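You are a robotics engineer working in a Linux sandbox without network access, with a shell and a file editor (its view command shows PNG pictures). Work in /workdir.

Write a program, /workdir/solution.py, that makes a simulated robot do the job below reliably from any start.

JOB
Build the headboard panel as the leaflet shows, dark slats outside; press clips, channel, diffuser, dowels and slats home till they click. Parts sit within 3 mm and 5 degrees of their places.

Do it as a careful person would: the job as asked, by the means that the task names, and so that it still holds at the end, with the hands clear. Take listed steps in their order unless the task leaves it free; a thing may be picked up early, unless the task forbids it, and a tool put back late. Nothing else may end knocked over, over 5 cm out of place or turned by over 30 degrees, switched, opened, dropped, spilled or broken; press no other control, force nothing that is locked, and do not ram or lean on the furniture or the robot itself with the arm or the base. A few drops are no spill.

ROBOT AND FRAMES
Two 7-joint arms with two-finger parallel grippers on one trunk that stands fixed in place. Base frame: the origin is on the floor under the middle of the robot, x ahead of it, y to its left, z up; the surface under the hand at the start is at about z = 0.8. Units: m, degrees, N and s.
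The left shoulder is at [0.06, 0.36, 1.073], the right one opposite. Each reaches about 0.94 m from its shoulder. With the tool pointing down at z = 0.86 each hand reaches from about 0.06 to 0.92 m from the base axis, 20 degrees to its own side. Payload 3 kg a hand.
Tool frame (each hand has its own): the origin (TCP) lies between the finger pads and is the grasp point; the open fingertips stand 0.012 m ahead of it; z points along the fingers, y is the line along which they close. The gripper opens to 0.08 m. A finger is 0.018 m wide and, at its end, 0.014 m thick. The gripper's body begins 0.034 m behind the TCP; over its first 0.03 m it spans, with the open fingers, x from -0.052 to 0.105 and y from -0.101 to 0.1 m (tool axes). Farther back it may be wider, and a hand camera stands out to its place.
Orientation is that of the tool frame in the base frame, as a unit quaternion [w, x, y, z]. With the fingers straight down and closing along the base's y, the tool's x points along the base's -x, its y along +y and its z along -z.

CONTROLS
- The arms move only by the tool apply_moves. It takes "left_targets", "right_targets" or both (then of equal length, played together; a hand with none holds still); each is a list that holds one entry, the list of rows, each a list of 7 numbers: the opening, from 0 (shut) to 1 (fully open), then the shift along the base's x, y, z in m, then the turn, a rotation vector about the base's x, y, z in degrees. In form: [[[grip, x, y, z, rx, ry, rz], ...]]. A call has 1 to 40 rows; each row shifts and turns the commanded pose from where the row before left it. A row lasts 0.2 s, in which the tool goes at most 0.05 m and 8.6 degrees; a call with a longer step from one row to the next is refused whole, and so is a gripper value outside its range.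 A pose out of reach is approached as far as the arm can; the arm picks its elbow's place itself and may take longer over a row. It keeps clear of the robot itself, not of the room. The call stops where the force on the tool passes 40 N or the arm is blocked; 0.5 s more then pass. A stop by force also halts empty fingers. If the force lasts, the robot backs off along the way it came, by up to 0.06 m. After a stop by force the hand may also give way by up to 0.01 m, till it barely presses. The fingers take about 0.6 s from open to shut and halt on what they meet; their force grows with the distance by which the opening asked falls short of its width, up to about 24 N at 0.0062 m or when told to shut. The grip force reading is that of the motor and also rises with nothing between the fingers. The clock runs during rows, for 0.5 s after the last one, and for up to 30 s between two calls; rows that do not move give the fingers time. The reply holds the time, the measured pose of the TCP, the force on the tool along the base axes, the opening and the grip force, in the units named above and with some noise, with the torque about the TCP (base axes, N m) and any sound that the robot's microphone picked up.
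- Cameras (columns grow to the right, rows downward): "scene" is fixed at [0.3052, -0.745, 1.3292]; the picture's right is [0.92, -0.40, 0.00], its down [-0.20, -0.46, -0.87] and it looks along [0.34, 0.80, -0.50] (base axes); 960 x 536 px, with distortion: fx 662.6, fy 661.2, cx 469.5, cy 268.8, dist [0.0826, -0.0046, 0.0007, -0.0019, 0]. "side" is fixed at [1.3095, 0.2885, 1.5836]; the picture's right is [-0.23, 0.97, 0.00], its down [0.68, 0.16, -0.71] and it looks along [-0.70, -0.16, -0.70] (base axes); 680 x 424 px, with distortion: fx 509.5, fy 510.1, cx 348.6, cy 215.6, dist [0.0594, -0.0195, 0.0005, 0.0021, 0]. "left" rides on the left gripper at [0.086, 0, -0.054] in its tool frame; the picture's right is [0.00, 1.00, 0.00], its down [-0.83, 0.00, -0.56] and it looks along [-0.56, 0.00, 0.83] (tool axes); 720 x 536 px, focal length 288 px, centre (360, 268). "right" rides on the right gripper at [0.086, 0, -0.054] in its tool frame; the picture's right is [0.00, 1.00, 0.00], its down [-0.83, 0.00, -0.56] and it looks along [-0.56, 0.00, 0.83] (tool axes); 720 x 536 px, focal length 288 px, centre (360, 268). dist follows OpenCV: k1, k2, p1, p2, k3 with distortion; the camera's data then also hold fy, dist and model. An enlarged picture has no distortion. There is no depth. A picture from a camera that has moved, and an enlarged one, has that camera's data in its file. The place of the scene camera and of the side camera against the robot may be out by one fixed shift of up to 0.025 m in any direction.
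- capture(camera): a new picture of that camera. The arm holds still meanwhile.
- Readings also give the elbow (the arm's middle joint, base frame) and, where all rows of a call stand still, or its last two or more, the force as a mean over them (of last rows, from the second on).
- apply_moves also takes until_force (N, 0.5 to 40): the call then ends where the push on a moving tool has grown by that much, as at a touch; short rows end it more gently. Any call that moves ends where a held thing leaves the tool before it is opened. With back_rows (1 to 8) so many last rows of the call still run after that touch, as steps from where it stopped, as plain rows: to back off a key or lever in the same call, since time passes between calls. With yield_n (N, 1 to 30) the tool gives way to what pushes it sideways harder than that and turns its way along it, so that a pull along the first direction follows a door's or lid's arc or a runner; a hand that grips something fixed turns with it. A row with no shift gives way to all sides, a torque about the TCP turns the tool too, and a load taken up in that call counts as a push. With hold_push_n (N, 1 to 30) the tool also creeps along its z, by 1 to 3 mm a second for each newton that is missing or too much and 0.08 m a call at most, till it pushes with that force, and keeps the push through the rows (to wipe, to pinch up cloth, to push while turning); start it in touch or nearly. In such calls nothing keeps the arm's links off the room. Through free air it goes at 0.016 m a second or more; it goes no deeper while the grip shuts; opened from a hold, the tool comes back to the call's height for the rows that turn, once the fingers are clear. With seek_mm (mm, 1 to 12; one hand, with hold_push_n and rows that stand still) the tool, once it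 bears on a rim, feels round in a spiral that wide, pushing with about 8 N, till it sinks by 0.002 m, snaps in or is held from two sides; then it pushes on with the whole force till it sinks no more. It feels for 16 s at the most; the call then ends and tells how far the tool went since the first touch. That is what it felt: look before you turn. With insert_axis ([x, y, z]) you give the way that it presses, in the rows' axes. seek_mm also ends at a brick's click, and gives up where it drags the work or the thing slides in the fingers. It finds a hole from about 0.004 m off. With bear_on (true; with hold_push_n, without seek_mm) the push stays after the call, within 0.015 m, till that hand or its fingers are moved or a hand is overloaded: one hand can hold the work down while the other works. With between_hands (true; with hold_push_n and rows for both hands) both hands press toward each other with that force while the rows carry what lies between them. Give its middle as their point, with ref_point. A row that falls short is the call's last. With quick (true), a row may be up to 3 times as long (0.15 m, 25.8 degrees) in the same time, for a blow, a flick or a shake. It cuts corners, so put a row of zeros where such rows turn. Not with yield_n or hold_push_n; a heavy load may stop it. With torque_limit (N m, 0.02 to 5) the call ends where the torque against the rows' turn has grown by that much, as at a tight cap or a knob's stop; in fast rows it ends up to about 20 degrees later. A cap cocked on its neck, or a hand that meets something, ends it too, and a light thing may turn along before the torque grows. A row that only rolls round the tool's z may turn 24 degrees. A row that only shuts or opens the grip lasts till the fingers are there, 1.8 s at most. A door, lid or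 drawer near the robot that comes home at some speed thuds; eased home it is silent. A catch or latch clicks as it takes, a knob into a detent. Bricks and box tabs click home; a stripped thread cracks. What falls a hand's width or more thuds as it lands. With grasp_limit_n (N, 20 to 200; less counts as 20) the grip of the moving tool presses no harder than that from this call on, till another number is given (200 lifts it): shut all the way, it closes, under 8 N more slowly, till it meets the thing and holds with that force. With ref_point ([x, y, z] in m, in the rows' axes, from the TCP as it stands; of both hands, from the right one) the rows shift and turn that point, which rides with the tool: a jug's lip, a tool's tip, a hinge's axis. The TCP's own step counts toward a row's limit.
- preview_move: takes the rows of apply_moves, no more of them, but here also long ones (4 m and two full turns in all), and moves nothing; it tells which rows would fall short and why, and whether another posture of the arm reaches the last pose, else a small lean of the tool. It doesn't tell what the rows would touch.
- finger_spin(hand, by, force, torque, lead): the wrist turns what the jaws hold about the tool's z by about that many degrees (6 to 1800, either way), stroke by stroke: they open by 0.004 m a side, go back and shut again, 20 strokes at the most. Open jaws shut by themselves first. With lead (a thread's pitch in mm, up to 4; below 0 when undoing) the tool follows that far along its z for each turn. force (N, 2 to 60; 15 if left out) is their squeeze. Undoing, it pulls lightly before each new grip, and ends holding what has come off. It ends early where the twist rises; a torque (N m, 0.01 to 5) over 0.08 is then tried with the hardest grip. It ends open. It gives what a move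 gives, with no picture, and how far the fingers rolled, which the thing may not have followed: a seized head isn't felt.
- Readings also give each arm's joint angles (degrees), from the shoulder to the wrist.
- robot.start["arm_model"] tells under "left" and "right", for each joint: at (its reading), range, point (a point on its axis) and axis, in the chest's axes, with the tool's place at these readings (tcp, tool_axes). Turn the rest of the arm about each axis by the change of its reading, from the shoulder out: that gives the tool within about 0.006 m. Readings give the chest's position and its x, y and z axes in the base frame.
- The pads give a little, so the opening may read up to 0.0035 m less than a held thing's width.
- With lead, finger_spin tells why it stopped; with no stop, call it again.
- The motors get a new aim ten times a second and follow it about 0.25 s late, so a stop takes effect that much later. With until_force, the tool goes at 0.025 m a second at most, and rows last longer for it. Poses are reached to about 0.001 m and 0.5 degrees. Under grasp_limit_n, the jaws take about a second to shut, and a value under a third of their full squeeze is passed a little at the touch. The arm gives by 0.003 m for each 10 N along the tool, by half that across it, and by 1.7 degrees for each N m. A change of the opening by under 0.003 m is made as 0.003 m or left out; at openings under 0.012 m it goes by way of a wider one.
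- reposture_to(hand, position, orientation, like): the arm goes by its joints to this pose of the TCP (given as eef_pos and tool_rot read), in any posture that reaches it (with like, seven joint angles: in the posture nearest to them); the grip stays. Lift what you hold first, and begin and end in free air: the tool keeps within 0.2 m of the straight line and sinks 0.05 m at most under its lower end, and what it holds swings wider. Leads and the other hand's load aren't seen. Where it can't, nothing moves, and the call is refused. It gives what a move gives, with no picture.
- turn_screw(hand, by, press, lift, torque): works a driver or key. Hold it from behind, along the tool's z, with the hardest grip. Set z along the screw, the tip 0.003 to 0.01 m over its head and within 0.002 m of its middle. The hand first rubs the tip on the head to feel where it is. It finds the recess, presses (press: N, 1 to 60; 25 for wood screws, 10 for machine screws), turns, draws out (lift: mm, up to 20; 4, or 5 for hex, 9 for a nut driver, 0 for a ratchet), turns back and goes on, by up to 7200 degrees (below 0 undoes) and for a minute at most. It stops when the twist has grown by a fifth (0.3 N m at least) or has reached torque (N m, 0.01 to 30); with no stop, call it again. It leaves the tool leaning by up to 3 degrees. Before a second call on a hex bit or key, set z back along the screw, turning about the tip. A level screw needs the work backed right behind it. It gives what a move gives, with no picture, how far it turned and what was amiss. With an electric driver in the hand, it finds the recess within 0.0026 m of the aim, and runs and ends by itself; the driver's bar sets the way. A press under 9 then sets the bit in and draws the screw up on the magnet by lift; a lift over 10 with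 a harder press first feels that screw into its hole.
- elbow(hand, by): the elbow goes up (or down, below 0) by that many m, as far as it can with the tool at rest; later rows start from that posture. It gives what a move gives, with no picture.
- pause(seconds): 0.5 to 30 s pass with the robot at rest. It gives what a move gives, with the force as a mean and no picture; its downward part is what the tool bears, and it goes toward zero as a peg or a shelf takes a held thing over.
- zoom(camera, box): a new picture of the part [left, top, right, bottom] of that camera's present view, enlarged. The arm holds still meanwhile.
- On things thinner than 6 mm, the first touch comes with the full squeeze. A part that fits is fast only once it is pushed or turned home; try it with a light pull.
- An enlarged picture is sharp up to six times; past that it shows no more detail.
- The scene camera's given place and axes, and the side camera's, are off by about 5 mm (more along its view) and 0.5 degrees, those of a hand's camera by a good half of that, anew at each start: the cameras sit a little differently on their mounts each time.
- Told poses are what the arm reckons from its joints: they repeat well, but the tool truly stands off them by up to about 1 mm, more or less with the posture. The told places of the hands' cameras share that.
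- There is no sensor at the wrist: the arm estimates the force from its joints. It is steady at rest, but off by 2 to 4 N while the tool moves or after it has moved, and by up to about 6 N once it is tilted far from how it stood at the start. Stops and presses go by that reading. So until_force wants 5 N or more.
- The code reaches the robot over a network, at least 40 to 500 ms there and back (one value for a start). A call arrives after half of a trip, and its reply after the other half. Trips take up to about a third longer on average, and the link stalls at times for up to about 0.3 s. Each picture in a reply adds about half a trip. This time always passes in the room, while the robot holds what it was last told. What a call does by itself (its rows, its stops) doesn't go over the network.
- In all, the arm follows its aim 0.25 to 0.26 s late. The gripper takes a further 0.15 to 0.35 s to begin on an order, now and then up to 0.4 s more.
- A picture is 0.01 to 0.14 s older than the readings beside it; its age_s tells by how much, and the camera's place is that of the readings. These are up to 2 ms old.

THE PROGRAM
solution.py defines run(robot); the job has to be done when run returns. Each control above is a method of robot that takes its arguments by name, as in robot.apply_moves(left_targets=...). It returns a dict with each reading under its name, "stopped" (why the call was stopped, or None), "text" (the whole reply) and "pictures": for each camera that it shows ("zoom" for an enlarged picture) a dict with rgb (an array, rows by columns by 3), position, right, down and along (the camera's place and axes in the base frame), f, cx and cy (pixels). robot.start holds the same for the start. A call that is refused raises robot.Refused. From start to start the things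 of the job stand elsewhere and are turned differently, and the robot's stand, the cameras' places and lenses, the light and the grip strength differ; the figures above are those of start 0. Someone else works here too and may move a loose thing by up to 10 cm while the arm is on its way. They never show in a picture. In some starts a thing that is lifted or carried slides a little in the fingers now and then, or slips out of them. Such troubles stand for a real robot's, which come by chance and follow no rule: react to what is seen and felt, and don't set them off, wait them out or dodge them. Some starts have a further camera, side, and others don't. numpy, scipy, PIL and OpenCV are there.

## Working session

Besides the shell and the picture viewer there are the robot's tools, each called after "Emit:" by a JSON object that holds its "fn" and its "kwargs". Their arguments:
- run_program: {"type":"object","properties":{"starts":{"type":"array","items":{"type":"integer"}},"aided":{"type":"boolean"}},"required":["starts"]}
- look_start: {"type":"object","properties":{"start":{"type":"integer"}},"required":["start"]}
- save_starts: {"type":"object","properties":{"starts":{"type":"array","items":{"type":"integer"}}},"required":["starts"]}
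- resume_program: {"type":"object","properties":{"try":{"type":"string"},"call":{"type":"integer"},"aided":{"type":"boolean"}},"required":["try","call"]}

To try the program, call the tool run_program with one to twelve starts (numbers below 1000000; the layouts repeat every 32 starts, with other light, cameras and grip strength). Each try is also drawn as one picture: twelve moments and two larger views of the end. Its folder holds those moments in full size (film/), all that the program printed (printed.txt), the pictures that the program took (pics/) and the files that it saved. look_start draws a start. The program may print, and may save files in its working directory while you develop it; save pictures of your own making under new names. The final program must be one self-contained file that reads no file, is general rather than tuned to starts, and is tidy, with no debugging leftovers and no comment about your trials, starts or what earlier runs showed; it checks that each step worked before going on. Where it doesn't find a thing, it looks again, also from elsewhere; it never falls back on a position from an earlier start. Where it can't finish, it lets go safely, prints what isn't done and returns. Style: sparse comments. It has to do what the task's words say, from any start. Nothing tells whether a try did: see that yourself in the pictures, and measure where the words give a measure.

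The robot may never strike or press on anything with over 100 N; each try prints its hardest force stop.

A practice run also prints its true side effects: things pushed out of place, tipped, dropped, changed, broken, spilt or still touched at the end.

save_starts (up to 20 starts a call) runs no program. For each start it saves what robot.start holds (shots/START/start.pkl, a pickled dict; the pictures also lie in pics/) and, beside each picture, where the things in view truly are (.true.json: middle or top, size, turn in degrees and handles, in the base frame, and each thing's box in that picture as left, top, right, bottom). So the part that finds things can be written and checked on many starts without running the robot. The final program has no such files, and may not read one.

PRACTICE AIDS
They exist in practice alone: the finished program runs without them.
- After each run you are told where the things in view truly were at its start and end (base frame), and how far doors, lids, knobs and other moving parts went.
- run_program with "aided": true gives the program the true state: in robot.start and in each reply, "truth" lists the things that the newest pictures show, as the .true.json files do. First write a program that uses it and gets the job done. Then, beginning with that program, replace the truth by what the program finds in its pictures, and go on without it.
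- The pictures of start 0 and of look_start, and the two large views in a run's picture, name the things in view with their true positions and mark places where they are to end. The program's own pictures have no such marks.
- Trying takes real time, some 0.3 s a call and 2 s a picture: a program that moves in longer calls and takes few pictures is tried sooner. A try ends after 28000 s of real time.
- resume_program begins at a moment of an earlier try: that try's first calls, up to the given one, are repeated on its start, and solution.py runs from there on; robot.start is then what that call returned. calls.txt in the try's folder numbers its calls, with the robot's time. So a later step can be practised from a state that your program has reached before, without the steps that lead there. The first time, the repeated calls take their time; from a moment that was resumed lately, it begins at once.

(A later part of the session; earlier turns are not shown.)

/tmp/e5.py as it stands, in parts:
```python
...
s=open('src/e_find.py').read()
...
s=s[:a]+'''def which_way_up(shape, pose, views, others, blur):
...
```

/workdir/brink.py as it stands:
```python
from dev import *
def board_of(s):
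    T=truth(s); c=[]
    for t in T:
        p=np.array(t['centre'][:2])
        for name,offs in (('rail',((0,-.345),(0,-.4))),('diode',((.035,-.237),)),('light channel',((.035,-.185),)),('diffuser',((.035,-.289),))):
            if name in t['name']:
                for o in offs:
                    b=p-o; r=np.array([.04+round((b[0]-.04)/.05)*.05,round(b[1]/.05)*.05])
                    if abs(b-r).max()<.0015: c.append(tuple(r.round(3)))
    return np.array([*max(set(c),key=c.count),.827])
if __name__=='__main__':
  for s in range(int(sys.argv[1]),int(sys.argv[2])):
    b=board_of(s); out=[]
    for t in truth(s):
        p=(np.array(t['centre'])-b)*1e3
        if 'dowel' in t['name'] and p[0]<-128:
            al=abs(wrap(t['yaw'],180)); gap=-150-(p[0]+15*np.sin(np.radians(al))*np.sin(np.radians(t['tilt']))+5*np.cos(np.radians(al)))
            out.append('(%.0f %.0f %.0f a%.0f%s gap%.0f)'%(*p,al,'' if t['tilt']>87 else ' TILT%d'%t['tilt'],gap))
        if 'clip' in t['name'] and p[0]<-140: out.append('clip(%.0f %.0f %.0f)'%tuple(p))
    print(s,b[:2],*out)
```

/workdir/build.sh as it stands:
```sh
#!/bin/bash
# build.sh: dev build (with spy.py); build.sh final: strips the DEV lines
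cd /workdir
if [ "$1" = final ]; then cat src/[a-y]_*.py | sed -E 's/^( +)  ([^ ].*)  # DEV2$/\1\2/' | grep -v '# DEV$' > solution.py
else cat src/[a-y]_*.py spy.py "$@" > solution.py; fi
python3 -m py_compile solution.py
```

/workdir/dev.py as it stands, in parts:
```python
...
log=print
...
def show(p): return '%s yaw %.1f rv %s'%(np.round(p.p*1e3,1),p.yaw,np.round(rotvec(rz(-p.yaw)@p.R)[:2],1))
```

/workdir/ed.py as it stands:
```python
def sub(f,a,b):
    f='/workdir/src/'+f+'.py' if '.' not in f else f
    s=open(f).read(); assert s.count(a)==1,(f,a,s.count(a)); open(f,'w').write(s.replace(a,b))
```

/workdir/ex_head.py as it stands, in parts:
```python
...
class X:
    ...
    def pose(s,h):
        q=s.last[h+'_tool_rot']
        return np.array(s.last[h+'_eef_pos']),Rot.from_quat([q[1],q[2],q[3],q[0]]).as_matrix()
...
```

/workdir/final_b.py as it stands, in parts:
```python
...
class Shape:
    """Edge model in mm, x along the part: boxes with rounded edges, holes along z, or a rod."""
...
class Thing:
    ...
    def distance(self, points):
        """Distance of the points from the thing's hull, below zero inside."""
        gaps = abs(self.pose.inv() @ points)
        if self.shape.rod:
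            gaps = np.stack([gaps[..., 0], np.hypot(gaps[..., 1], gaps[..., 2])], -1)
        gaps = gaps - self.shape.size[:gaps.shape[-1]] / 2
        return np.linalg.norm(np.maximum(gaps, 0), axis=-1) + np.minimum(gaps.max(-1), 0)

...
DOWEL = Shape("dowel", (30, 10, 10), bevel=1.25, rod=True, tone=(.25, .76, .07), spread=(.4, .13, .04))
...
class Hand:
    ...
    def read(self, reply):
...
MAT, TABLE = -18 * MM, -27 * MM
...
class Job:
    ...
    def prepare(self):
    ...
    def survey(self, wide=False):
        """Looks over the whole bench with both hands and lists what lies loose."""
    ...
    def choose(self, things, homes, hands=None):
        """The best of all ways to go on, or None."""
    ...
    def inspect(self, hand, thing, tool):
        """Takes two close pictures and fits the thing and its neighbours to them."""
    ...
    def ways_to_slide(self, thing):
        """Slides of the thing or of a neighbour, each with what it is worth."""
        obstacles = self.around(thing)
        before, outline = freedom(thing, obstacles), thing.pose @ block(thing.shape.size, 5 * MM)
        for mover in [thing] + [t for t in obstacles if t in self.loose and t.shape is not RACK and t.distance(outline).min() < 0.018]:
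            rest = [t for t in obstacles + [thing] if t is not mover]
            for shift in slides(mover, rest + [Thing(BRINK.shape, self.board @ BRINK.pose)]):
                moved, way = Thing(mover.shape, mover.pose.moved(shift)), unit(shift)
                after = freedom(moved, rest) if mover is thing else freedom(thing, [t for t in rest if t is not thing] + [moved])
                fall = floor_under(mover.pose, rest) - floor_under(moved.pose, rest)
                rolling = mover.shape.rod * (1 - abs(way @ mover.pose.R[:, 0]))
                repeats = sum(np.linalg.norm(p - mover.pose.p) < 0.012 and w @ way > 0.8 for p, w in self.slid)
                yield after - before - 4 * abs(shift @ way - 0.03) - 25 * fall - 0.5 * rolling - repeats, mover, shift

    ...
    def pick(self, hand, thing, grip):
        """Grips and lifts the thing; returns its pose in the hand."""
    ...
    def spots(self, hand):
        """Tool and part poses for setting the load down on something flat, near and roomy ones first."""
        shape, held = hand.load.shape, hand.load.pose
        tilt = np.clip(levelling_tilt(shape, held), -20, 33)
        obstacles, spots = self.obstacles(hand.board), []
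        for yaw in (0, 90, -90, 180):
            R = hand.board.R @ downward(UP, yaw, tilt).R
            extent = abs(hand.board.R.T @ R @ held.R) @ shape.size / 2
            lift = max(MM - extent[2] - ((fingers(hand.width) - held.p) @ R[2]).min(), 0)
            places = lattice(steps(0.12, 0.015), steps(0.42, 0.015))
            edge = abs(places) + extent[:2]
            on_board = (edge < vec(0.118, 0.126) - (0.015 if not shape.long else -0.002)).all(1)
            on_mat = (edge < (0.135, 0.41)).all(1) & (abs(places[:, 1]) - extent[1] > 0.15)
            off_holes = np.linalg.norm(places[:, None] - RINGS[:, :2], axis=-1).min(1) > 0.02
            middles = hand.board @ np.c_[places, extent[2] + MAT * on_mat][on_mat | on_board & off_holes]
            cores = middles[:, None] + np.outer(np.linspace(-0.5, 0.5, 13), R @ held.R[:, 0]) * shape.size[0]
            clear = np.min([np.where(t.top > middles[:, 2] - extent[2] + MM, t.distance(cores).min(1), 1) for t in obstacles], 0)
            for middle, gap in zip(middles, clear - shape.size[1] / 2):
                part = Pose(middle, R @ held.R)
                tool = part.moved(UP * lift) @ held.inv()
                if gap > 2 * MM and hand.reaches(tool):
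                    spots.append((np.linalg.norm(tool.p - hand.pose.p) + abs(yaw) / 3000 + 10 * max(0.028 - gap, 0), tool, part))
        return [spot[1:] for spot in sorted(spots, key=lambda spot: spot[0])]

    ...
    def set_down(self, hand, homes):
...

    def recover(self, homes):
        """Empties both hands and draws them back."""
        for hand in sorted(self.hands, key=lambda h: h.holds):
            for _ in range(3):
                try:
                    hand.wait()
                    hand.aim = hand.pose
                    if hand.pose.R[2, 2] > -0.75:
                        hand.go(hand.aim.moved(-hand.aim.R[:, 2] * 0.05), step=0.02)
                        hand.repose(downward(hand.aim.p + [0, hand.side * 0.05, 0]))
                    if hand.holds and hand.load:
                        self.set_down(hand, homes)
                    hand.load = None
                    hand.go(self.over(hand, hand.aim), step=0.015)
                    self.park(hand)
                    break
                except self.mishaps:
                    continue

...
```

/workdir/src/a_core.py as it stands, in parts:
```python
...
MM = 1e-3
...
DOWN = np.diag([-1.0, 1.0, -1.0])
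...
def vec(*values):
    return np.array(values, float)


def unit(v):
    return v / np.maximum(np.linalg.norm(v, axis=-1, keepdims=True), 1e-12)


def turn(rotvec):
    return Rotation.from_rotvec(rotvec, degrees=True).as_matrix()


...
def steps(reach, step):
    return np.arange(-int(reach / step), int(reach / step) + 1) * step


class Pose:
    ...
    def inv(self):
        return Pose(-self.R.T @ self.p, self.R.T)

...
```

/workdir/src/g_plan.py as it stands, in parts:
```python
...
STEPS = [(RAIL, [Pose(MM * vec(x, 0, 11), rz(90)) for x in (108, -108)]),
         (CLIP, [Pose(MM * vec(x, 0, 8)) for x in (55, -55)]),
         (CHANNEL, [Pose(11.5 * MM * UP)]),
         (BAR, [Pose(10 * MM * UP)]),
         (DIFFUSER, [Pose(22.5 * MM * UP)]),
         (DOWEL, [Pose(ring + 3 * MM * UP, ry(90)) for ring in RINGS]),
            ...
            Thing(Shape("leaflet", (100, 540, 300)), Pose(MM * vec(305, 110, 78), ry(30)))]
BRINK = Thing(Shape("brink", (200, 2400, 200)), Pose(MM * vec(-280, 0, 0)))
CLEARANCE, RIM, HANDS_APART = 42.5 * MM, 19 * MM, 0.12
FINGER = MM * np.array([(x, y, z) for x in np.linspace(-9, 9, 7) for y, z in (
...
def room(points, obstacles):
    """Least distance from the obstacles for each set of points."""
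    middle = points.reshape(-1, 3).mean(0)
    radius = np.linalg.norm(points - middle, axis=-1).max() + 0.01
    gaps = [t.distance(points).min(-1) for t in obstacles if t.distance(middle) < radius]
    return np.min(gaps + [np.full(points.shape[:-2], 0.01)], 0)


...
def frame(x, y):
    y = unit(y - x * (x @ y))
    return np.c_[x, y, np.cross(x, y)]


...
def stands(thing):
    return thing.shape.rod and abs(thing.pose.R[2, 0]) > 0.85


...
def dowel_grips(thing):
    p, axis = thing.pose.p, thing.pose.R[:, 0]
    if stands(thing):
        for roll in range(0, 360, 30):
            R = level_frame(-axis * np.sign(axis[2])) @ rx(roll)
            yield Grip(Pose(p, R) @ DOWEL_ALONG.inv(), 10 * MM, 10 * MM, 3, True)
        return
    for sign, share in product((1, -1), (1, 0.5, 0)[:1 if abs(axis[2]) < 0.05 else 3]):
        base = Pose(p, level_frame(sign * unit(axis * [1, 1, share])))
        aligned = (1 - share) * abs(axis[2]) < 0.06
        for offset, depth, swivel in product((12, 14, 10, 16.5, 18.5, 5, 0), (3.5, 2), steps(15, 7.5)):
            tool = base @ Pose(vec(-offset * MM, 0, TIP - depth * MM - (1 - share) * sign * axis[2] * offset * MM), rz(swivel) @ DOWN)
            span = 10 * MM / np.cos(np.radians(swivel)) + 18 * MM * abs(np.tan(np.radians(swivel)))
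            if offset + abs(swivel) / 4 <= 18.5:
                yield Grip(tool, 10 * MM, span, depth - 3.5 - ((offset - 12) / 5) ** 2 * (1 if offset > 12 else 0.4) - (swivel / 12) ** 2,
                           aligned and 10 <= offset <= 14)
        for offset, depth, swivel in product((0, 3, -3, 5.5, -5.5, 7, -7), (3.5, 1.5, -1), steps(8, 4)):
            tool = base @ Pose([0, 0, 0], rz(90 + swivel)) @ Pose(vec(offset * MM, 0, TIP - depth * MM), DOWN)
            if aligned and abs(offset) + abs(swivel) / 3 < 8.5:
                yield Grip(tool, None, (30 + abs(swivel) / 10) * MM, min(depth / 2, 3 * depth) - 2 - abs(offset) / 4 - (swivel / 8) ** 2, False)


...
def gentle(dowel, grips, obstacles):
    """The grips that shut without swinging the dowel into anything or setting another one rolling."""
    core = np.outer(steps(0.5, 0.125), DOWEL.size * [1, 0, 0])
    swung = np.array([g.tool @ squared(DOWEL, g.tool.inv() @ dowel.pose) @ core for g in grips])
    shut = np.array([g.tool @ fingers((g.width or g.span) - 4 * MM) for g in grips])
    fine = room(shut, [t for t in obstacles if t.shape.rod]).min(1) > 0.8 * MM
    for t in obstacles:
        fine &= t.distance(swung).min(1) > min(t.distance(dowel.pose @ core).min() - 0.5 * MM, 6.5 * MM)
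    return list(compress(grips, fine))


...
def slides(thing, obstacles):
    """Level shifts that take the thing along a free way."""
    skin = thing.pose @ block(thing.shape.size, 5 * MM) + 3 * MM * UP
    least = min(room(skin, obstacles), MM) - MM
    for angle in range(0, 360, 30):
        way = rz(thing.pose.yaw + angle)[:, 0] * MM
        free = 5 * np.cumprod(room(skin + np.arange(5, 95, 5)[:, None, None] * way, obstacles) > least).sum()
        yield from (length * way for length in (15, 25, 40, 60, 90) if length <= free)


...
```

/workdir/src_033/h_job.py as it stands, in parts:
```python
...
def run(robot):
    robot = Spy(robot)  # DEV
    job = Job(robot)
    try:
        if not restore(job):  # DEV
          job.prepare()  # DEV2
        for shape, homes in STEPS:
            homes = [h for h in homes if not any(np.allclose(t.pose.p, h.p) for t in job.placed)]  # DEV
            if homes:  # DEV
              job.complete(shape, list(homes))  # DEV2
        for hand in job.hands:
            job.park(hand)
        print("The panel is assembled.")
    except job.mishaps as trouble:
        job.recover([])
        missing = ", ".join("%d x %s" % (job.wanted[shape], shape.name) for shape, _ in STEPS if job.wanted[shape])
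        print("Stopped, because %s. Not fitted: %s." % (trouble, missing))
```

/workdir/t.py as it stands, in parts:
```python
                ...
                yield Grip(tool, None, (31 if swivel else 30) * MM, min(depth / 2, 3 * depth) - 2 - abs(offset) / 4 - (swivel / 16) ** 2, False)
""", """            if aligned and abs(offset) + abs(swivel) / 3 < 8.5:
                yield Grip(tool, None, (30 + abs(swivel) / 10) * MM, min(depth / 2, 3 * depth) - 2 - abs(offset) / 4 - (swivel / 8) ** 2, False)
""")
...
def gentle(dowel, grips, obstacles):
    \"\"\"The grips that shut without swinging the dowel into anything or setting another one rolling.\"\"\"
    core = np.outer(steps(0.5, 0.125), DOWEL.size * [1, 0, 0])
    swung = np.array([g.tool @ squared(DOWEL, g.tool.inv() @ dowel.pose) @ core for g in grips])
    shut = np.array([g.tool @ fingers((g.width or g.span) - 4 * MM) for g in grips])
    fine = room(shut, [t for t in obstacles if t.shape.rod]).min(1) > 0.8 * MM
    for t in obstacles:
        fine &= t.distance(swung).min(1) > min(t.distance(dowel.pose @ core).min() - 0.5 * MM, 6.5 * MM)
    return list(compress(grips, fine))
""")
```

```bash
cd /workdir; cat src/b_fit.py | sed -n 1,130p; nproc; free -g
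```

```text
def blocked(points, eye, middles, halves):
    """Whether the line of sight from each point to the eye passes through one of the boxes."""
    if not len(middles):
        return np.zeros(len(points), bool)
    d = (eye - points)[:, None]
    d = np.where(abs(d) < 1e-9, 1e-9, d)
    a, b = (middles - halves - points[:, None]) / d, (middles + halves - points[:, None]) / d
    enter, leave = np.minimum(a, b).max(-1), np.maximum(a, b).min(-1)
    return ((enter < leave) & (leave > 0) & (enter < 1)).any(1)


def behind_fingers(view, points, margin=0.3 * MM):
    w = view.opening / 2 / MM
    boxes = MM * np.array([box for s in (-1, 1) for box in (
        (0, s * (w + 7), 2, 9, 6.6, 8), (0, s * (w + 12), -10, 9.5, 6, 4), (0, s * (w + 18), -26, 11, 10, 12))]
                          + [(0, 0, -70, 14, 101, 36)])
    local = view.tool.inv()
    return blocked(local @ points, local @ view.camera.p, boxes[:, :3], boxes[:, 3:] + margin)


class Shape:
    """Edge model in mm, x along the part: boxes with rounded edges, holes along z, or a rod."""

    def __init__(self, name, size, boxes=None, bevel=0.3, holes=(), rod=False, tone=(0, 0, 0), spread=(.3, .13, .04)):
        self.name, self.size, self.rod = name, MM * vec(*size), rod
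        self.long, self.reversible = size[0] > 100, boxes is None
        self.tone, self.spread = np.float32(tone), np.float32(spread)
        boxes = np.reshape([(0, 0, 0, *size, bevel)] if boxes is None else boxes, (-1, 7)) * MM
        self.middles, self.halves, self.bevels = boxes[:, :3], boxes[:, 3:6] / 2, boxes[:, 6]
        self.holes = np.reshape(holes, (-1, 5)) * MM
        self.corners = np.array([[x, y, z] for x in (-.5, .5) for y in (-.5, .5) for z in (-.5, .5)]) * self.size
        rows = []
        for middle, half, radius in zip(self.middles, self.halves, self.bevels):
            for along, a, b in (np.roll(np.eye(3), -k, 0) for k in range(3)):
                reach = half @ along - radius
                count = int(np.clip(np.sqrt(abs(reach) / MM) * 3, 0, 30))
                for t in (np.arange(count) + 0.5) / count * 2 - 1:
                    for u, v in ((a, b), (a, -b), (-a, b), (-a, -b)):
                        core = middle + along * t * reach + (u + v) * (half - radius)
                        rows.append([*core, *along, *u, *v, radius])
        self.rows = np.reshape(rows, (-1, 13))

    def edges(self, eye):
        """Points and directions of the edges seen from the eye, in the part's frame."""
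        if self.rod:
            return self.rod_edges(eye)
        core, along, u, v, radius = np.split(self.rows, [3, 6, 9, 12], 1)
        fu, fv = ((eye - core) * u).sum(1, keepdims=True), ((eye - core) * v).sum(1, keepdims=True)
        crease = (fu > 0) & (fv > 0)
        normal = unit(np.where(crease, u + v, abs(fv) * u + abs(fu) * v))
        keep = (((fu > 0) | (fv > 0)) & ~(crease & (radius > 1.5 * MM)))[:, 0]
        points, along = (core + radius * normal)[keep], along[keep]
        outside = points + 0.3 * MM * normal[keep]
        for x, y, radius, low, high in self.holes:
            ring, tangent = circle(20)
            ring = vec(x, y, high if eye[2] > 0 else low) + radius * ring
            points, along = np.r_[points, ring], np.r_[along, tangent]
            outside = np.r_[outside, ring + 0.3 * MM * np.sign(eye[2]) * UP]
        seen = ~blocked(outside, eye, self.middles, self.halves - 0.3 * self.bevels[:, None])
        return points[seen], along[seen]

    def rod_edges(self, eye):
        half, radius, chamfer = self.size[0] / 2, self.size[1] / 2, self.bevels[0]
        across = vec(0, eye[1], eye[2])
        cosine = min(radius / np.linalg.norm(across), 1.0)
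        toward = unit(across)
        aside = np.cross([1, 0, 0], toward) * np.sqrt(1 - cosine ** 2)
        xs = np.linspace(-1, 1, 12)[:, None] * vec(half - 2 * chamfer, 0, 0)
        points = [xs + radius * (cosine * toward + s * aside) for s in (-1, 1)]
        along = [np.tile(vec(1, 0, 0), (24, 1))]
        ring, tangent = (np.roll(a, 1, 1) for a in circle(24))
        for s in (-1, 1):
            for x, r, flat in ((half, radius - chamfer, True), (half - chamfer, radius, False)):
                rim = vec(s * x, 0, 0) + r * ring
                sight = unit(eye - rim)
                end, side = s * sight[:, 0], (sight * ring).sum(1)
                seen = (end + side > 0) & (end < 0) if flat else (end + side > 0) != (side > 0)
                seen |= flat & (end > 0)
                points.append(rim[seen])
                along.append(tangent[seen])
        return np.concatenate(points), np.concatenate(along)


def as_it_lies(shape, pose):
    """The frame and size of a part, a long one's turned about its length so that z is up."""
    quarter = rx(-90 * round(np.degrees(np.arctan2(*pose.R[2, 1:])) / 90) * shape.long)
    return Pose(pose.p, pose.R @ quarter), abs(shape.size @ quarter)


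def circle(count):
    a = np.linspace(0, 2 * np.pi, count, endpoint=False)
    return np.stack([np.cos(a), np.sin(a), 0 * a], -1), np.stack([-np.sin(a), np.cos(a), 0 * a], -1)


def seek_edges(view, points, along, reach):
    """For each model point the nearest strong edge across it: its pixel, normal and weight."""
    uv, depth = view.project(points)
    tangent = unit(view.project(points + 0.1 * MM * along)[0] - uv)
    normal = tangent[:, ::-1] * [1, -1]
    scale = view.f / depth
    span = np.maximum(reach * scale, 2.5)
    steps = np.linspace(-1, 1, 21)
    sigma = max(np.median(span) / 8, 0.8)
    line = uv[:, None] + normal[:, None] * (span[:, None] * steps)[..., None]
    blur = 2 ** (round(2 * np.log2(sigma)) / 2)
    colour = sum(view.colours(line + tangent[:, None] * k * 1.5 * sigma, blur) for k in (-1, 0, 1)) / 3 + 4
    colour = colour ** 1.5 / (3 * colour.mean(1, keepdims=True))
    slope = np.linalg.norm(np.gradient(colour, axis=1), axis=-1) * (10 * sigma / span)[:, None]
    peak = (slope[:, 1:-1] >= slope[:, :-2]) & (slope[:, 1:-1] >= slope[:, 2:])
    k = 1 + (peak * slope[:, 1:-1] * np.exp(-1.5 * steps[1:-1] ** 2)).argmax(1)
    a, b, c = (slope[np.arange(len(k)), k + d] for d in (-1, 0, 1))
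    offset = (steps[k] + 0.1 * np.clip((a - c) / (2 * (a - 2 * b + c) - 1e-9), -0.5, 0.5)) * span
    weight = peak.any(1) * b ** 2 / (b ** 2 + 0.12 ** 2) * view.inside(line[:, 0]) * view.inside(line[:, -1])
    return uv + normal * offset[:, None], normal, weight


class Thing:
    def __init__(self, shape, pose, worth=1.0):
        self.shape, self.pose, self.worth = shape, pose, worth
        self.moved, self.observer = False, None

    @property
    def top(self):
        return (self.pose @ self.shape.corners)[:, 2].max()

    def distance(self, points):
        """Distance of the points from the thing's hull, below zero inside."""
        gaps = abs(self.pose.inv() @ points)
        if self.shape.rod:
            gaps = np.stack([gaps[..., 0], np.hypot(gaps[..., 1], gaps[..., 2])], -1)
2
               total        used        free      shared  buff/cache   available
Mem:               3           0           3           0           0           3
Swap:              0           0           0
```

```bash
cd /workdir; time python3 tb.py 4 16 20 11 13 19 8 22; grep -n "RACK\b" src/b_fit.py src/f_job.py | head; sed -n 125,145p src/b_fit.py; cat src/f_job.py
```

```text
== 4
   [-169.  392.  -22.] a40 l crs direct off -12.0/0.8 sw 0 depth 3.5 margin 3.5 tilt 0 score 11.8
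   [-160.  196.  -17.] a30 l crs direct off 11.9/0.7 sw 8 depth 2.0 margin 2.5 tilt 22 score 7.5
   [-162.  332.  -22.] a7 l len move off -0.2/-3.0 sw -4 depth 3.5 margin 4.0 tilt 0 score 5.7
  NONE [-165.  -16.  -22.] yaw -55.0 rv [0. 0.] slide -0.22 [-2.18 24.9   0.  ]
== 16
   [-167.  324.  -22.] a76 l crs direct off -12.0/0.0 sw 0 depth 3.5 margin 4.0 tilt 0 score 11.9
   [-161.   93.  -22.] a1 l len move off 0.0/3.0 sw 0 depth 3.5 margin 4.0 tilt 0 score 5.1
  NONE [-163.   13.  -22.] yaw 55.0 rv [0. 0.] slide 0.76 [ -2.18 -24.9    0.  ]
== 20
   [-164.  200.  -22.] a1 l len move off 0.7/-0.1 sw -4 depth 3.5 margin 3.3 tilt 0 score 5.2
  NONE [-162.  288.  -22.] yaw -64.0 rv [0. 0.] slide 1.07 [-6.58 13.48  0.  ]
== 11
   [-148.  426.  -13.] a46 l crs direct off -12.0/0.0 sw 0 depth 3.5 margin 4.0 tilt 0 score 11.8
   [-177.  176.  -22.] a24 r crs direct off -12.0/0.0 sw 15 depth 3.5 margin 4.0 tilt 0 score 9.1
  NONE [-138.  190.  -13.] yaw 65.0 rv [0. 0.] slide 1.8 [-24.9   -2.18   0.  ]
== 13
   [-175.  204.  -22.] a49 r crs direct off -12.0/0.0 sw -8 depth 3.5 margin 4.0 tilt 0 score 10.2
   [-170.  408.  -22.] a32 l crs direct off -14.0/0.7 sw 0 depth 3.5 margin 3.4 tilt 0 score 11.3
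   [-170.  295.  -22.] a10 l len move off 0.0/0.0 sw 0 depth 3.5 margin 4.0 tilt 0 score 6.7
  NONE [-141.  165.  -13.] yaw 58.0 rv [0. 0.] slide 2.02 [-22.07 -11.74   0.  ]
== 19
   [-155.  305.  -15.] a12 l crs direct off -12.0/0.0 sw 0 depth 3.5 margin 4.1 tilt 33 score 11.6
  NONE [-137.  228.  -13.] yaw 67.0 rv [0. 0.] slide 1.98 [-31.95 -24.07   0.  ]
== 8
   [-170.  232.  -22.] a65 l crs direct off -14.0/0.0 sw 0 depth 3.5 margin 3.6 tilt -1 score 11.7
   [-158.   65.  -22.] a11 l len move off -1.8/-7.1 sw -8 depth 2.4 margin 2.9 tilt -8 score 1.7
   [-174.  271.  -22.] a65 l crs move off -12.0/-2.0 sw 0 depth 3.5 margin 3.6 tilt -1 score 6.9 SCOOP
   [-166.  257.  -22.] a61 l crs direct off -12.0/0.0 sw 0 depth 3.5 margin 4.0 tilt 0 score 11.9
== 22
   [-154.  -20.  -15.] a28 r crs move off 14.1/-5.6 sw -15 depth 0.1 margin 2.2 tilt 20 score -2.2 SCOOP
src/b_fit.py:226:RACK = Shape("rack", (265, 25.5, 10), holes=[(34 * k - 119, 0, 5.5, -5, 5) for k in range(8)], tone=(.38, .74, .07))

    def distance(self, points):
        """Distance of the points from the thing's hull, below zero inside."""
        gaps = abs(self.pose.inv() @ points)
        if self.shape.rod:
            gaps = np.stack([gaps[..., 0], np.hypot(gaps[..., 1], gaps[..., 2])], -1)
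        gaps = gaps - self.shape.size[:gaps.shape[-1]] / 2
        return np.linalg.norm(np.maximum(gaps, 0), axis=-1) + np.minimum(gaps.max(-1), 0)

    def hides(self, points, eye, margin=-0.5 * MM):
        local = self.pose.inv()
        return blocked(local @ points, local @ eye, self.shape.middles, self.shape.halves + margin)

    def covers(self, points, margin=0.0):
        """Whether the points lie over or under the thing."""
        outline = cv2.convexHull(np.float32(self.pose @ self.shape.corners)[:, :2].copy())[:, 0]
        inward = unit(np.roll(outline, -1, 0) - outline)[:, ::-1] * [-1, 1]
        return (points[..., :2] @ inward.T - (outline * inward).sum(1) > -margin).all(-1)


def in_sight(view, points, others=()):
def calibrate(hand):
    """Finds the board with this hand and measures how its camera truly sits."""
    s, board = hand.side, None
    for x, y in ((0.48, 0.06), (0.56, 0.12), (0.42, 0.0), (0.58, 0.0)):
        hand.go(downward((x, s * y, 1.10)))
        board = find_board(hand.look())
        if board is not None:
            break
    else:
        raise Trouble("the board is not found")
    views, tips = [], []
    for shift, yaw, tilt in (((-.03, 0, .17), 0, 0), ((0, s * .03, .15), -s * 70, 0), ((-.03, s * .03, .15), s * 50, 0),
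                             ((-.05, s * .04, .13), 0, -22), ((-.06, s * .05, .14), 0, 15), ((-.05, s * .04, .10), 0, 0)):
        hand.go(hand.within_reach(downward(board.p + shift, yaw, tilt)))
        views.append(hand.look(board @ RINGS, 0.025))
    for opening in (0.03, 0.07):
        hand.set_opening(opening)
        hand.wait()
        tips.append(hand.look(hand.pose @ finger_edges(opening)[0], 0.012))
    hand.set_opening(0.08)
    hand.mount, hand.board, spread = solve_mount(board, views, tips)
    log("calib", hand.name, show(hand.board), "%.2f" % spread)  # DEV
    if spread > 0.3:
        raise Trouble("the %s camera cannot be calibrated" % hand.name)


real	1m19.496s
user	1m17.578s
sys	0m2.068s
```

```bash
cd /workdir; ls runs | tr '\n' ' '; cat > sw.py <<'EOF'
import glob,re,sys,numpy as np
wrap=lambda a,p:(a+p/2)%p-p/2
num=lambda s:[float(x) for x in s.split('[')[1].split(']')[0].split()]
for f in sorted(glob.glob('/workdir/runs/*/log.txt')):
    L=open(f).read().split('\n')
    for i,l in enumerate(L):
        if ' plan ' in l and 'dowel' in l and 'inspect' in L[i-1] and '[' in l:
            p=num(L[i-1]); yaw=float(L[i-1].split('yaw')[1].split()[0]); q=num(l); ty=float(l.split('yaw')[1].split()[0])
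            rv=[float(x) for x in L[i-1].split('[')[2].split(']')[0].split()]
            if abs(rv[1])>50: continue
            sw=wrap(ty-yaw,180); kind='len' if abs(sw)>45 else 'crs'; sw=wrap(sw,90)
            if abs(sw)>5:
                nxt=[x for x in L[i+1:i+4] if 'picked' in x or 'TROUBLE' in x or 'held' in x]
                print(f.split('/')[-2][-14:],np.round(p),'a%.0f'%(90-abs(wrap(yaw,180))),kind,'sw %.0f'%sw,'off %.0f'%np.hypot(p[0]-q[0],p[1]-q[1]),'|',' ; '.join(re.sub(r'off \[.*|turn.*','',x[5:]).replace('picked ','').replace(' dowel','')[:70] for x in nxt[:2]))
EOF
python3 sw.py
```

```text
002_start0 003_start0 004_start0 005_start0 006_start0 006_start1 006_start2 006_start3 007_start0 008_start2 009_start2 020_start64 020_start66 020_start71 020_start74 021_start70 021_start72 021_start77 021_start78 021_start79 021_start96 022_start100 022_start101 022_start102 022_start105 022_start107 022_start108 022_start128 022_start97 022_start99 023_start99 024_start160 024_start161 024_start162 024_start163 024_start166 024_start167 024_start168 024_start169 024_start170 024_start173 024_start174 024_start175 030_start166 031_start193 031_start195 031_start196 031_start200 031_start201 031_start205 031_start206 031_start207 032_start225 032_start227 032_start228 032_start232 032_start237 032_start239 033_start16 033_start17 033_start18 033_start19 033_start20 033_start21 033_start22 033_start23 034_start22 035_start22 036_start22 037_start17 038_start16 020_start66 [-115.  229.   -4.] a57 crs sw 30 off 0 | left width 8.9 of 10.0  ; TROUBLE the left arm was stopped: stopped in row 11 (left hand): the h
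020_start66 [-163.  364.  -22.] a12 len sw -10 off 1 | left width 29.1 of 30.0 
020_start66 [-85. 164. -13.] a17 len sw 30 off 3 | left width 8.7 of 30.0  ; TROUBLE the grip on the is not right
020_start71 [-86. 230. -13.] a43 crs sw 15 off 12 | left width 8.5 of 10.0  ; held left [-11.8  -0.    9.2] -> [-11.   -0.    8.4] 
020_start71 [-81. 284. -13.] a18 len sw -10 off 0 | left width 29.2 of 30.0 
020_start74 [-146.   26.  -13.] a73 crs sw -15 off 12 | left width 8.5 of 10.0  ; held left [-11.4   0.    8.6] -> [-10.   -0.    6.5] 
020_start74 [-140.  232.  -13.] a39 crs sw -30 off 17 | left width 0.0 of 10.0  ; TROUBLE the grip on the is not right
021_start72 [-158.   65.  -22.] a11 len sw -10 off 6 | left width 0.0 of 0.0  ; TROUBLE the grip on the is not right
021_start72 [-158.   65.  -22.] a10 len sw -10 off 6 | left width 28.8 of 0.0 
021_start72 [-174.  271.  -22.] a63 len sw 20 off 6 | right width 28.3 of 0.0 
021_start77 [-175.  204.  -22.] a49 crs sw -15 off 12 | right width 8.4 of 10.0  ; held right [-11.6   0.    7.6] -> [-10.3   0.    7.5] 
021_start77 [-142.  269.  -13.] a16 len sw 10 off 3 | left width 29.1 of 0.0 
021_start77 [-141.  166.  -13.] a32 len sw 20 off 6 | left width 28.8 of 0.0 
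021_start77 [-89. 161. -13.] a15 len sw 20 off 3 | left width 0.0 of 0.0  ; TROUBLE the grip on the is not right
021_start78 [-155.  436.  -22.] a71 crs sw -15 off 12 | left width 8.7 of 10.0  ; held left [-11.8   0.    9. ] -> [-12.9   0.    9.5] 
021_start78 [-91. 249. -13.] a23 len sw -20 off 6 | left width 28.8 of 0.0 
021_start79 [-141.  -28.  -13.] a64 crs sw 15 off 12 | right width 8.4 of 10.0  ; held right [-12.   -0.    9.7] -> [-12.4  -0.    9.5] 
021_start79 [-103.  142.  -13.] a89 len sw 10 off 3 | left width 28.8 of 0.0 
022_start100 [  3. 464. -22.] a54 crs sw 15 off 12 | left width 8.5 of 10.0  ; held left [-11.7  -0.    8.9] -> [-14.1   0.1   8.7] 
022_start100 [-146.  406.  -13.] a4 crs sw 15 off 12 | left width 8.9 of 10.0  ; held left [-11.4  -0.    8.7] -> [-14.    0.1   8.5] 
022_start100 [-164.  -16.  -22.] a35 len sw -30 off 3 | right width 8.5 of 0.0 
022_start101 [-172.  -83.  -22.] a64 crs sw -15 off 12 | right width 8.6 of 10.0  ; held right [-11.6   0.    9.3] -> [-10.   -0.    9.1] 
022_start101 [-161.  298.  -22.] a11 len sw 10 off 3 | left width 29.5 of 0.0 
022_start101 [-82. 163. -13.] a19 len sw 20 off 6 | left width 28.8 of 0.0 
022_start101 [-145.  158.  -13.] a84 crs sw 30 off 11 | left width 8.6 of 10.0 
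022_start102 [-85. 351. -13.] a68 crs sw 15 off 12 | left width 8.4 of 10.0  ; held left [-11.5  -0.    8.8] -> [-11.3  -0.    7.3] 
022_start102 [-142.  123.  -13.] a24 len sw 20 off 3 | left width 29.0 of 0.0 
022_start105 [-134.  402.  -13.] a1 len sw -10 off 3 | left width 29.1 of 0.0 
022_start105 [-160.  241.  -22.] a7 len sw 10 off 3 | left width 29.1 of 0.0 
022_start105 [-175.  -28.  -24.] a63 crs sw 30 off 10 | right width 8.7 of 10.0 
022_start107 [-178.  175.  -22.] a24 crs sw 15 off 12 | right width 8.6 of 10.0  ; held right [-12.2  -0.    8.4] -> [-11.4  -0.    8.2] 
022_start107 [-144.  -39.  -13.] a14 len sw 10 off 0 | right width 29.1 of 0.0 
022_start107 [-142.  349.  -13.] a21 len sw 20 off 3 | left width 28.9 of 0.0 
022_start107 [-138.  190.  -13.] a23 len sw 20 off 6 | left width 28.6 of 0.0 
022_start108 [-92. 188. -13.] a13 len sw -10 off 6 | left width 29.2 of 0.0 
022_start108 [-139.  -93.  -12.] a5 len sw 10 off 6 | right width 29.1 of 0.0 
022_start108 [-172.   37.  -22.] a55 crs sw 30 off 10 | left width 8.5 of 10.0 
022_start128 [-141.  252.  -13.] a13 len sw -10 off 1 | left width 29.2 of 0.0 
022_start128 [-88. 276. -13.] a22 len sw 20 off 3 | left width 28.7 of 0.0 
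022_start128 [-164.  -34.  -22.] a16 len sw -20 off 6 | left width 29.2 of 0.0 
022_start97 [-92. 204. -13.] a11 len sw -10 off 3 | left width 29.1 of 0.0 
022_start99 [132. 302. -13.] a57 crs sw 15 off 12 | left width 8.5 of 10.0  ; held left [-12.   -0.    8.8] -> [-13.5   0.1   8.1] 
022_start99 [-82. 210. -12.] a55 crs sw 15 off 11 | left width 8.5 of 10.0 
022_start99 [-165.  190.  -22.] a36 len sw 20 off 6 | left width 29.3 of 0.0 
023_start99 [45. 91. 15.] a68 crs sw -30 off 0 | left width 8.8 of 10.0  ; held left [ 0.4 -0.  14.9] -> [ 0.8  0.1 14.9] 
023_start99 [-107.  159.  -14.] a1 crs sw 30 off 10 | TROUBLE something is in the way of the fingers at the
024_start160 [-142.  251.  -13.] a14 len sw -10 off 3 | left width 29.3 of 0.0 
024_start160 [-89. 276. -13.] a22 len sw 20 off 3 | left width 28.9 of 0.0 
024_start160 [-164.  -34.  -22.] a16 len sw -20 off 6 | left width 29.3 of 0.0 
024_start162 [-163.  364.  -22.] a13 len sw -10 off 1 | left width 29.1 of 0.0 
024_start162 [-85. 165. -13.] a17 len sw 30 off 3 | left width 8.4 of 0.0 
024_start162 [-115.  229.   -3.] a48 crs sw 30 off 0 | left width 8.7 of 10.0  ; held left [-0.2 -0.  16.1] -> [-0.1 -0.1 16.5] 
024_start166 [-86. 351. -13.] a68 crs sw 15 off 12 | left width 8.7 of 10.0  ; held left [-11.1  -0.    9.1] -> [-11.8   0.    8.8] 
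024_start166 [-153.  444.  -22.] a63 crs sw -15 off 14 | left width 8.7 of 10.0  ; held left [-13.3   0.    8.7] -> [-14.1  -0.    8. ] 
024_start166 [-142.  122.  -13.] a24 len sw 20 off 1 | left width 29.0 of 0.0 
024_start167 [-86. 229. -13.] a43 crs sw 15 off 14 | left width 8.6 of 10.0  ; held left [-14.2  -0.    8.5] -> [-13.8  -0.    9.6] 
024_start167 [-81. 284. -13.] a18 len sw -10 off 0 | left width 29.3 of 0.0 
024_start170 [-146.   26.  -13.] a73 crs sw -15 off 12 | left width 8.6 of 10.0  ; held left [-11.4   0.    9. ] -> [-9.9  0.   9.1] 
031_start193 [-92. 204. -13.] a10 len sw -10 off 3 | left width 29.3 of 0.0 
031_start195 [-81. 209. -13.] a55 crs sw 15 off 12 | left width 8.4 of 10.0  ; held left [-11.   -0.    8.7] -> [-14.2   0.    9. ] 
031_start195 [-166.  190.  -22.] a36 len sw 20 off 6 | left width 28.8 of 0.0 
031_start196 [  4. 464. -22.] a54 crs sw 15 off 12 | left width 8.4 of 10.0  ; held left [-11.4  -0.    7.9] -> [-12.1  -0.    7.4] 
031_start196 [-145.  406.  -13.] a4 crs sw 15 off 12 | left width 8.4 of 10.0  ; held left [-11.4  -0.    9.6] -> [-11.2  -0.    8.3] 
031_start196 [-161.  196.  -18.] a62 crs sw 16 off 7 | left width 8.4 of 10.0  ; held left [-11.8  -0.   11. ] -> [-12.9   0.   10.6] 
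031_start200 [-157.   64.  -22.] a10 len sw -10 off 6 | right width 29.1 of 0.0 
031_start200 [-173.  270.  -22.] a63 len sw 20 off 6 | right width 28.6 of 0.0 
031_start201 [-133.  402.  -13.] a1 len sw -10 off 3 | left width 29.4 of 0.0 
031_start201 [-160.  241.  -22.] a6 len sw 10 off 3 | left width 29.2 of 0.0 
031_start201 [-173.  -29.  -22.] a63 crs sw 30 off 10 | right width 8.5 of 10.0 
031_start205 [-175.  203.  -22.] a49 crs sw -15 off 12 | right width 8.4 of 10.0  ; held right [-11.2   0.    8.1] -> [-10.4   0.    7.7] 
031_start205 [-142.  269.  -13.] a16 len sw 10 off 3 | left width 29.3 of 0.0 
031_start205 [-140.  166.  -13.] a32 len sw 20 off 6 | left width 29.3 of 0.0 
031_start205 [-83. 161. -12.] a15 len sw 20 off 3 | left width 29.3 of 0.0 
031_start206 [-155.  436.  -22.] a71 crs sw -15 off 12 | left width 8.6 of 10.0  ; held left [-11.7   0.    8.6] -> [-13.2   0.    9. ] 
031_start206 [-88. 251. -13.] a23 len sw -20 off 3 | left width 29.3 of 0.0 
031_start206 [-160.   95.  -21.] a2 len sw -10 off 6 | right width 29.1 of 0.0 
031_start207 [-141.  -29.  -14.] a65 crs sw 15 off 12 | right width 8.9 of 10.0  ; held right [-11.8  -0.    8.4] -> [-13.6   0.1   7.8] 
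032_start225 [-93. 205. -13.] a10 len sw -10 off 6 | left width 29.4 of 0.0 
032_start227 [132. 302. -13.] a57 crs sw 15 off 12 | left width 8.5 of 10.0 
032_start227 [-81. 209. -13.] a55 crs sw 15 off 12 | left width 8.5 of 10.0 
032_start227 [-165.  191.  -22.] a37 len sw 20 off 5 | left width 29.0 of 0.0 
032_start228 [  3. 464. -22.] a54 crs sw 15 off 12 | left width 8.4 of 10.0  ; held left [-11.4  -0.    8.2] -> [-9.5 -0.1  6.9] 
032_start228 [  8. -45.  16.] a59 crs sw -30 off 0 | right width 0.0 of 10.0  ; TROUBLE the grip on the is not right 
032_start228 [-145.  406.  -13.] a4 crs sw 15 off 12 | left width 8.4 of 10.0  ; held left [-12.1  -0.    8.7] -> [-14.7   0.    8.5] 
032_start228 [-164.  -15.  -22.] a35 len sw -20 off 7 | right width 29.1 of 0.0 
032_start232 [-158.   65.  -22.] a10 len sw -10 off 6 | left width 29.2 of 0.0 
032_start237 [-174.  204.  -21.] a49 crs sw 15 off 12 | right width 8.5 of 10.0  ; held right [-11.5  -0.    9.7] -> [-12.8   0.    9.2] 
032_start237 [-142.  269.  -13.] a16 len sw 10 off 3 | left width 29.1 of 0.0 
032_start237 [-140.  165.  -13.] a32 len sw 20 off 6 | left width 29.0 of 0.0 
032_start239 [-142.  -29.  -15.] a64 crs sw 15 off 12 | right width 8.4 of 10.0  ; held right [-11.7  -0.    9.4] -> [-14.7   0.1   7.7] 
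```

```bash
cd /workdir; cat > e1.py <<'EOF'
from ed import sub
sub('g_plan','''product((0, 3, -3, 5.5, -5.5, 7, -7), (3.5, 1.5, -1), steps(8, 4)):''','''product((0, 3, -3, 5, -5, 6.5, -6.5), (3.5, 1.5, -1), steps(19, 4.75)):''')
sub('g_plan','''            if aligned and abs(offset) + abs(swivel) / 3 < 8.5:
''','''            if aligned:
''')
sub('g_plan','''    """The grips that shut without swinging the dowel into anything or setting another one rolling."""''',
'''    """The grips that set no other dowel rolling as they shut; those that swing the dowel into something are liked less."""''')
sub('g_plan','''    fine = room(shut, [t for t in obstacles if t.shape.rod]).min(1) > 0.8 * MM
    for t in obstacles:
        fine &= t.distance(swung).min(1) > min(t.distance(dowel.pose @ core).min() - 0.5 * MM, 6.5 * MM)
    return list(compress(grips, fine))
''','''    harm = 2 * (room(shut, [t for t in obstacles if t.shape.rod]).min(1) < 0.8 * MM)
    for t in obstacles:
        knocks = t.distance(swung).min(1) < min(t.distance(dowel.pose @ core).min() - 0.5 * MM, 6.5 * MM)
        harm = np.maximum(harm, knocks * (1 + t.shape.rod))
    return [g._replace(liking=g.liking - 3 * h) for g, h in zip(grips, harm) if h < 2]
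''')
sub('g_plan','''        yield from (length * way for length in (15, 25, 40, 60, 90) if length <= free)
''','''        yield from (length * way for length in (5, 15, 25, 40, 60, 90) if length <= free)


def is_perched(shape, p):
    """Whether this is a dowel that hangs on the mat's front edge; p is in the board's frame."""
    return shape.rod and p[0] < MAT_FRONT + 2 * MM and p[2] > TABLE + 7.5 * MM


def may_roll_off(start, end):
    """Whether sliding a dowel so, in the board's frame, takes it toward a drop at the front."""
    limit = -0.1 if start[2] > 0 else MAT_FRONT + 7 * MM if start[2] > MAT else TABLE_FRONT + 9 * MM
    return end[0] < min(start[0], limit)
''')
sub('g_plan','''BRINK = Thing(Shape("brink", (200, 2400, 200)), Pose(MM * vec(-280, 0, 0)))
''','''MAT_FRONT, TABLE_FRONT = -0.15, -0.18
BRINK = Thing(Shape("brink", (200, 2400, 200)), Pose([TABLE_FRONT - 0.1, 0, 0]))
''')
sub('h_job','''            for shift in slides(mover, rest + [Thing(BRINK.shape, self.board @ BRINK.pose)]):
                moved, way = Thing(mover.shape, mover.pose.moved(shift)), unit(shift)
''','''            for shift in slides(mover, rest + [Thing(BRINK.shape, self.board @ BRINK.pose)] * (not mover.shape.rod)):
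                moved, way = Thing(mover.shape, mover.pose.moved(shift)), unit(shift)
                if stands(mover) or mover.shape.rod and may_roll_off(*self.board.inv() @ [mover.pose.p, moved.pose.p]):
                    continue
''')
sub('h_job','''    def recover(self, homes):
''','''    def rescue(self):
        """Moves dowels off the mat's front edge, where work on the mat could set them rolling off the table."""
        for _ in range(6):
            plan = self.choose([t for t in self.loose if is_perched(t.shape, self.board.inv() @ t.pose.p)], [])
            if plan is None:
                return
            _, hand, thing, grip, _ = plan
            try:
                self.inspect(hand, thing, grip.tool)
                plan = self.choose([thing], [], [hand])
                if plan and is_perched(thing.shape, hand.board.inv() @ thing.pose.p):
                    log("rescue", hand.name, "score %.1f margin %.1f opening %.1f" % (plan[0], plan[3].margin / MM, plan[3].opening / MM), show(self.board.inv() @ plan[3].tool @ Pose([0, 0, 0], DOWN)))  # DEV
                    self.pick(hand, thing, plan[3])
                    self.set_down(hand, dict(STEPS)[DOWEL])
            except self.mishaps as trouble:
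                log("TROUBLE", trouble, "" if isinstance(trouble, Trouble) else traceback.format_exc())  # DEV
                print("Setback: %s." % trouble)
                self.recover([])
                self.survey()

    def recover(self, homes):
''')
sub('h_job','''          job.prepare()  # DEV2
''','''          job.prepare()  # DEV2
          job.rescue()  # DEV2
''')
sub('h_job','''            on_mat = (edge < (0.135, 0.41)).all(1) & (abs(places[:, 1]) - extent[1] > 0.15)
''','''            on_board &= shape is next(s for s, _ in STEPS if self.wanted[s])
            on_mat = (edge < (0.135, 0.41)).all(1) & (abs(places[:, 1]) - extent[1] > 0.15) & (places[:, 0] > -0.135 + 0.05 * shape.rod)
''')
EOF
python3 e1.py; ./build.sh; cat dev.py | head -30; time python3 tb.py 4 16 20 11 13 19 8 22 17 3
```

```text
import pickle,glob,json,sys
import numpy as np
src=''.join(open(f).read() for f in sorted(glob.glob('/workdir/src/[a-y]_*.py')))
src+=open('/workdir/spy.py').read()
exec(compile(src,'/workdir/solution.py','exec'),globals())
log=print
from montage import montage
np.set_printoptions(precision=2,suppress=True,linewidth=170)
class H0:
    def __init__(s,w,m,n=0): s.width=w; s.mount=m; s.neutral=n
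def unpack(d,mount=None):
    v=View(d,Pose(d['tp'],d['tR']),H0(d['op'],mount or (Pose(d['mp'],d['mR']) if 'mp' in d else Pose(LENS,LENS_AXES)))); v.d=d; return v
def truth(s):
    T={}
    for f in glob.glob(f'/workdir/shots/{s}/pics/*.true.json'):
        for t in json.load(open(f))['things']: T[(t['name'],tuple(t['centre']))]=t
    return list(T.values())
def overlay(v,items,r=1):
    im=v.rgb.copy()
    for sh,p in items:
        P,T=visible_edges(sh,p,v)
        for u in v.project(P)[0]: cv2.circle(im,(int(round(u[0]*4)),int(round(u[1]*4))),r*4+2,(255,0,255),-1,cv2.LINE_AA,2)
    return im
def told_view(png,mount,w=.08):
    from PIL import Image
    j=json.load(open(png[:-3]+'json')); j['rgb']=np.array(Image.open(png).convert('RGB'))
    R=Rotation.from_matrix(np.array([j['right'],j['down'],j['along']]).T@LENS_AXES.T).as_matrix()
    return View(j,Pose(j['position']-R@LENS,R),H0(w,mount))
def show(p): return '%s yaw %.1f rv %s'%(np.round(p.p*1e3,1),p.yaw,np.round(rotvec(rz(-p.yaw)@p.R)[:2],1))
== 4
   [-169.  392.  -22.] a40 l crs direct off -12.0/0.8 sw 0 depth 3.5 margin 3.5 tilt 0 score 11.8
   [-160.  196.  -17.] a30 l crs direct off 11.9/0.7 sw 8 depth 2.0 margin 2.5 tilt 22 score 7.5
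   [-162.  332.  -22.] a7 l len move off -0.2/-3.0 sw -5 depth 3.5 margin 4.0 tilt 0 score 5.6
   [-165.  -16.  -22.] a35 r len move off -3.4/-7.6 sw -19 depth 2.4 margin 3.5 tilt -8 score -2.2
== 16
   [-167.  324.  -22.] a76 l crs direct off -12.0/0.0 sw 0 depth 3.5 margin 4.0 tilt 0 score 11.9
   [-161.   93.  -22.] a1 l len move off 0.0/3.0 sw 0 depth 3.5 margin 4.0 tilt 0 score 5.1
   [-163.   13.  -22.] a35 l len move off -4.0/7.4 sw 19 depth 2.4 margin 1.8 tilt -8 score -5.5
== 20
   [-164.  200.  -22.] a1 l len move off 0.0/-1.8 sw 0 depth 2.4 margin 4.0 tilt -8 score 5.1
   [-162.  288.  -22.] a26 l len move off -2.3/-6.1 sw -14 depth 3.5 margin 2.7 tilt 0 score 0.4
== 11
   [-148.  426.  -13.] a46 l crs direct off -12.0/0.0 sw 0 depth 3.5 margin 4.0 tilt 0 score 11.8
   [-177.  176.  -22.] a24 r crs direct off -12.0/0.0 sw 15 depth 3.5 margin 4.0 tilt 0 score 9.1
== 13
   [-175.  204.  -22.] a49 r crs direct off -12.0/0.0 sw -8 depth 3.5 margin 4.0 tilt 0 score 10.2
   [-170.  408.  -22.] a32 l crs direct off -14.0/0.7 sw 0 depth 3.5 margin 3.4 tilt 0 score 11.3
   [-170.  295.  -22.] a10 l len move off 0.0/0.0 sw 0 depth 3.5 margin 4.0 tilt 0 score 6.7
== 19
   [-155.  305.  -15.] a12 l crs direct off -12.0/0.0 sw 0 depth 3.5 margin 4.1 tilt 33 score 11.6
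== 8
   [-170.  232.  -22.] a65 l crs direct off -14.0/0.0 sw 0 depth 3.5 margin 3.6 tilt -1 score 11.7
   [-158.   65.  -22.] a11 l len move off -1.4/-8.2 sw -10 depth 2.4 margin 4.0 tilt -8 score 2.1
   [-174.  271.  -22.] a65 l crs move off -12.0/-2.0 sw 0 depth 3.5 margin 3.6 tilt -1 score 6.9 SCOOP
   [-166.  257.  -22.] a61 l crs direct off -12.0/0.0 sw 0 depth 3.5 margin 4.0 tilt 0 score 11.9
== 22
   [-154.  -20.  -15.] a28 r crs move off 15.0/-2.3 sw -15 depth 0.1 margin 2.2 tilt 20 score -5.2
== 17
   [-173.  221.  -22.] a58 l crs move off -18.5/-0.0 sw 0 depth 3.5 margin 4.0 tilt 0 score 5.1
   [-170.  206.  -22.] a52 r crs direct off -12.0/0.0 sw 0 depth 3.5 margin 4.0 tilt 0 score 10.3
   [-163.  276.  -22.] a35 l crs move off -18.5/-1.9 sw 0 depth 3.5 margin 1.3 tilt 0 score 0.6
== 3
   [-167.  370.  -22.] a50 l crs direct off -12.0/0.0 sw -0 depth 3.5 margin 3.7 tilt 0 score 11.8
   [-165.  191.  -22.] a37 l crs move off -14.7/1.4 sw 0 depth 2.4 margin 2.1 tilt 8 score 1.6
real	1m54.065s
user	1m49.047s
sys	0m5.091s
```

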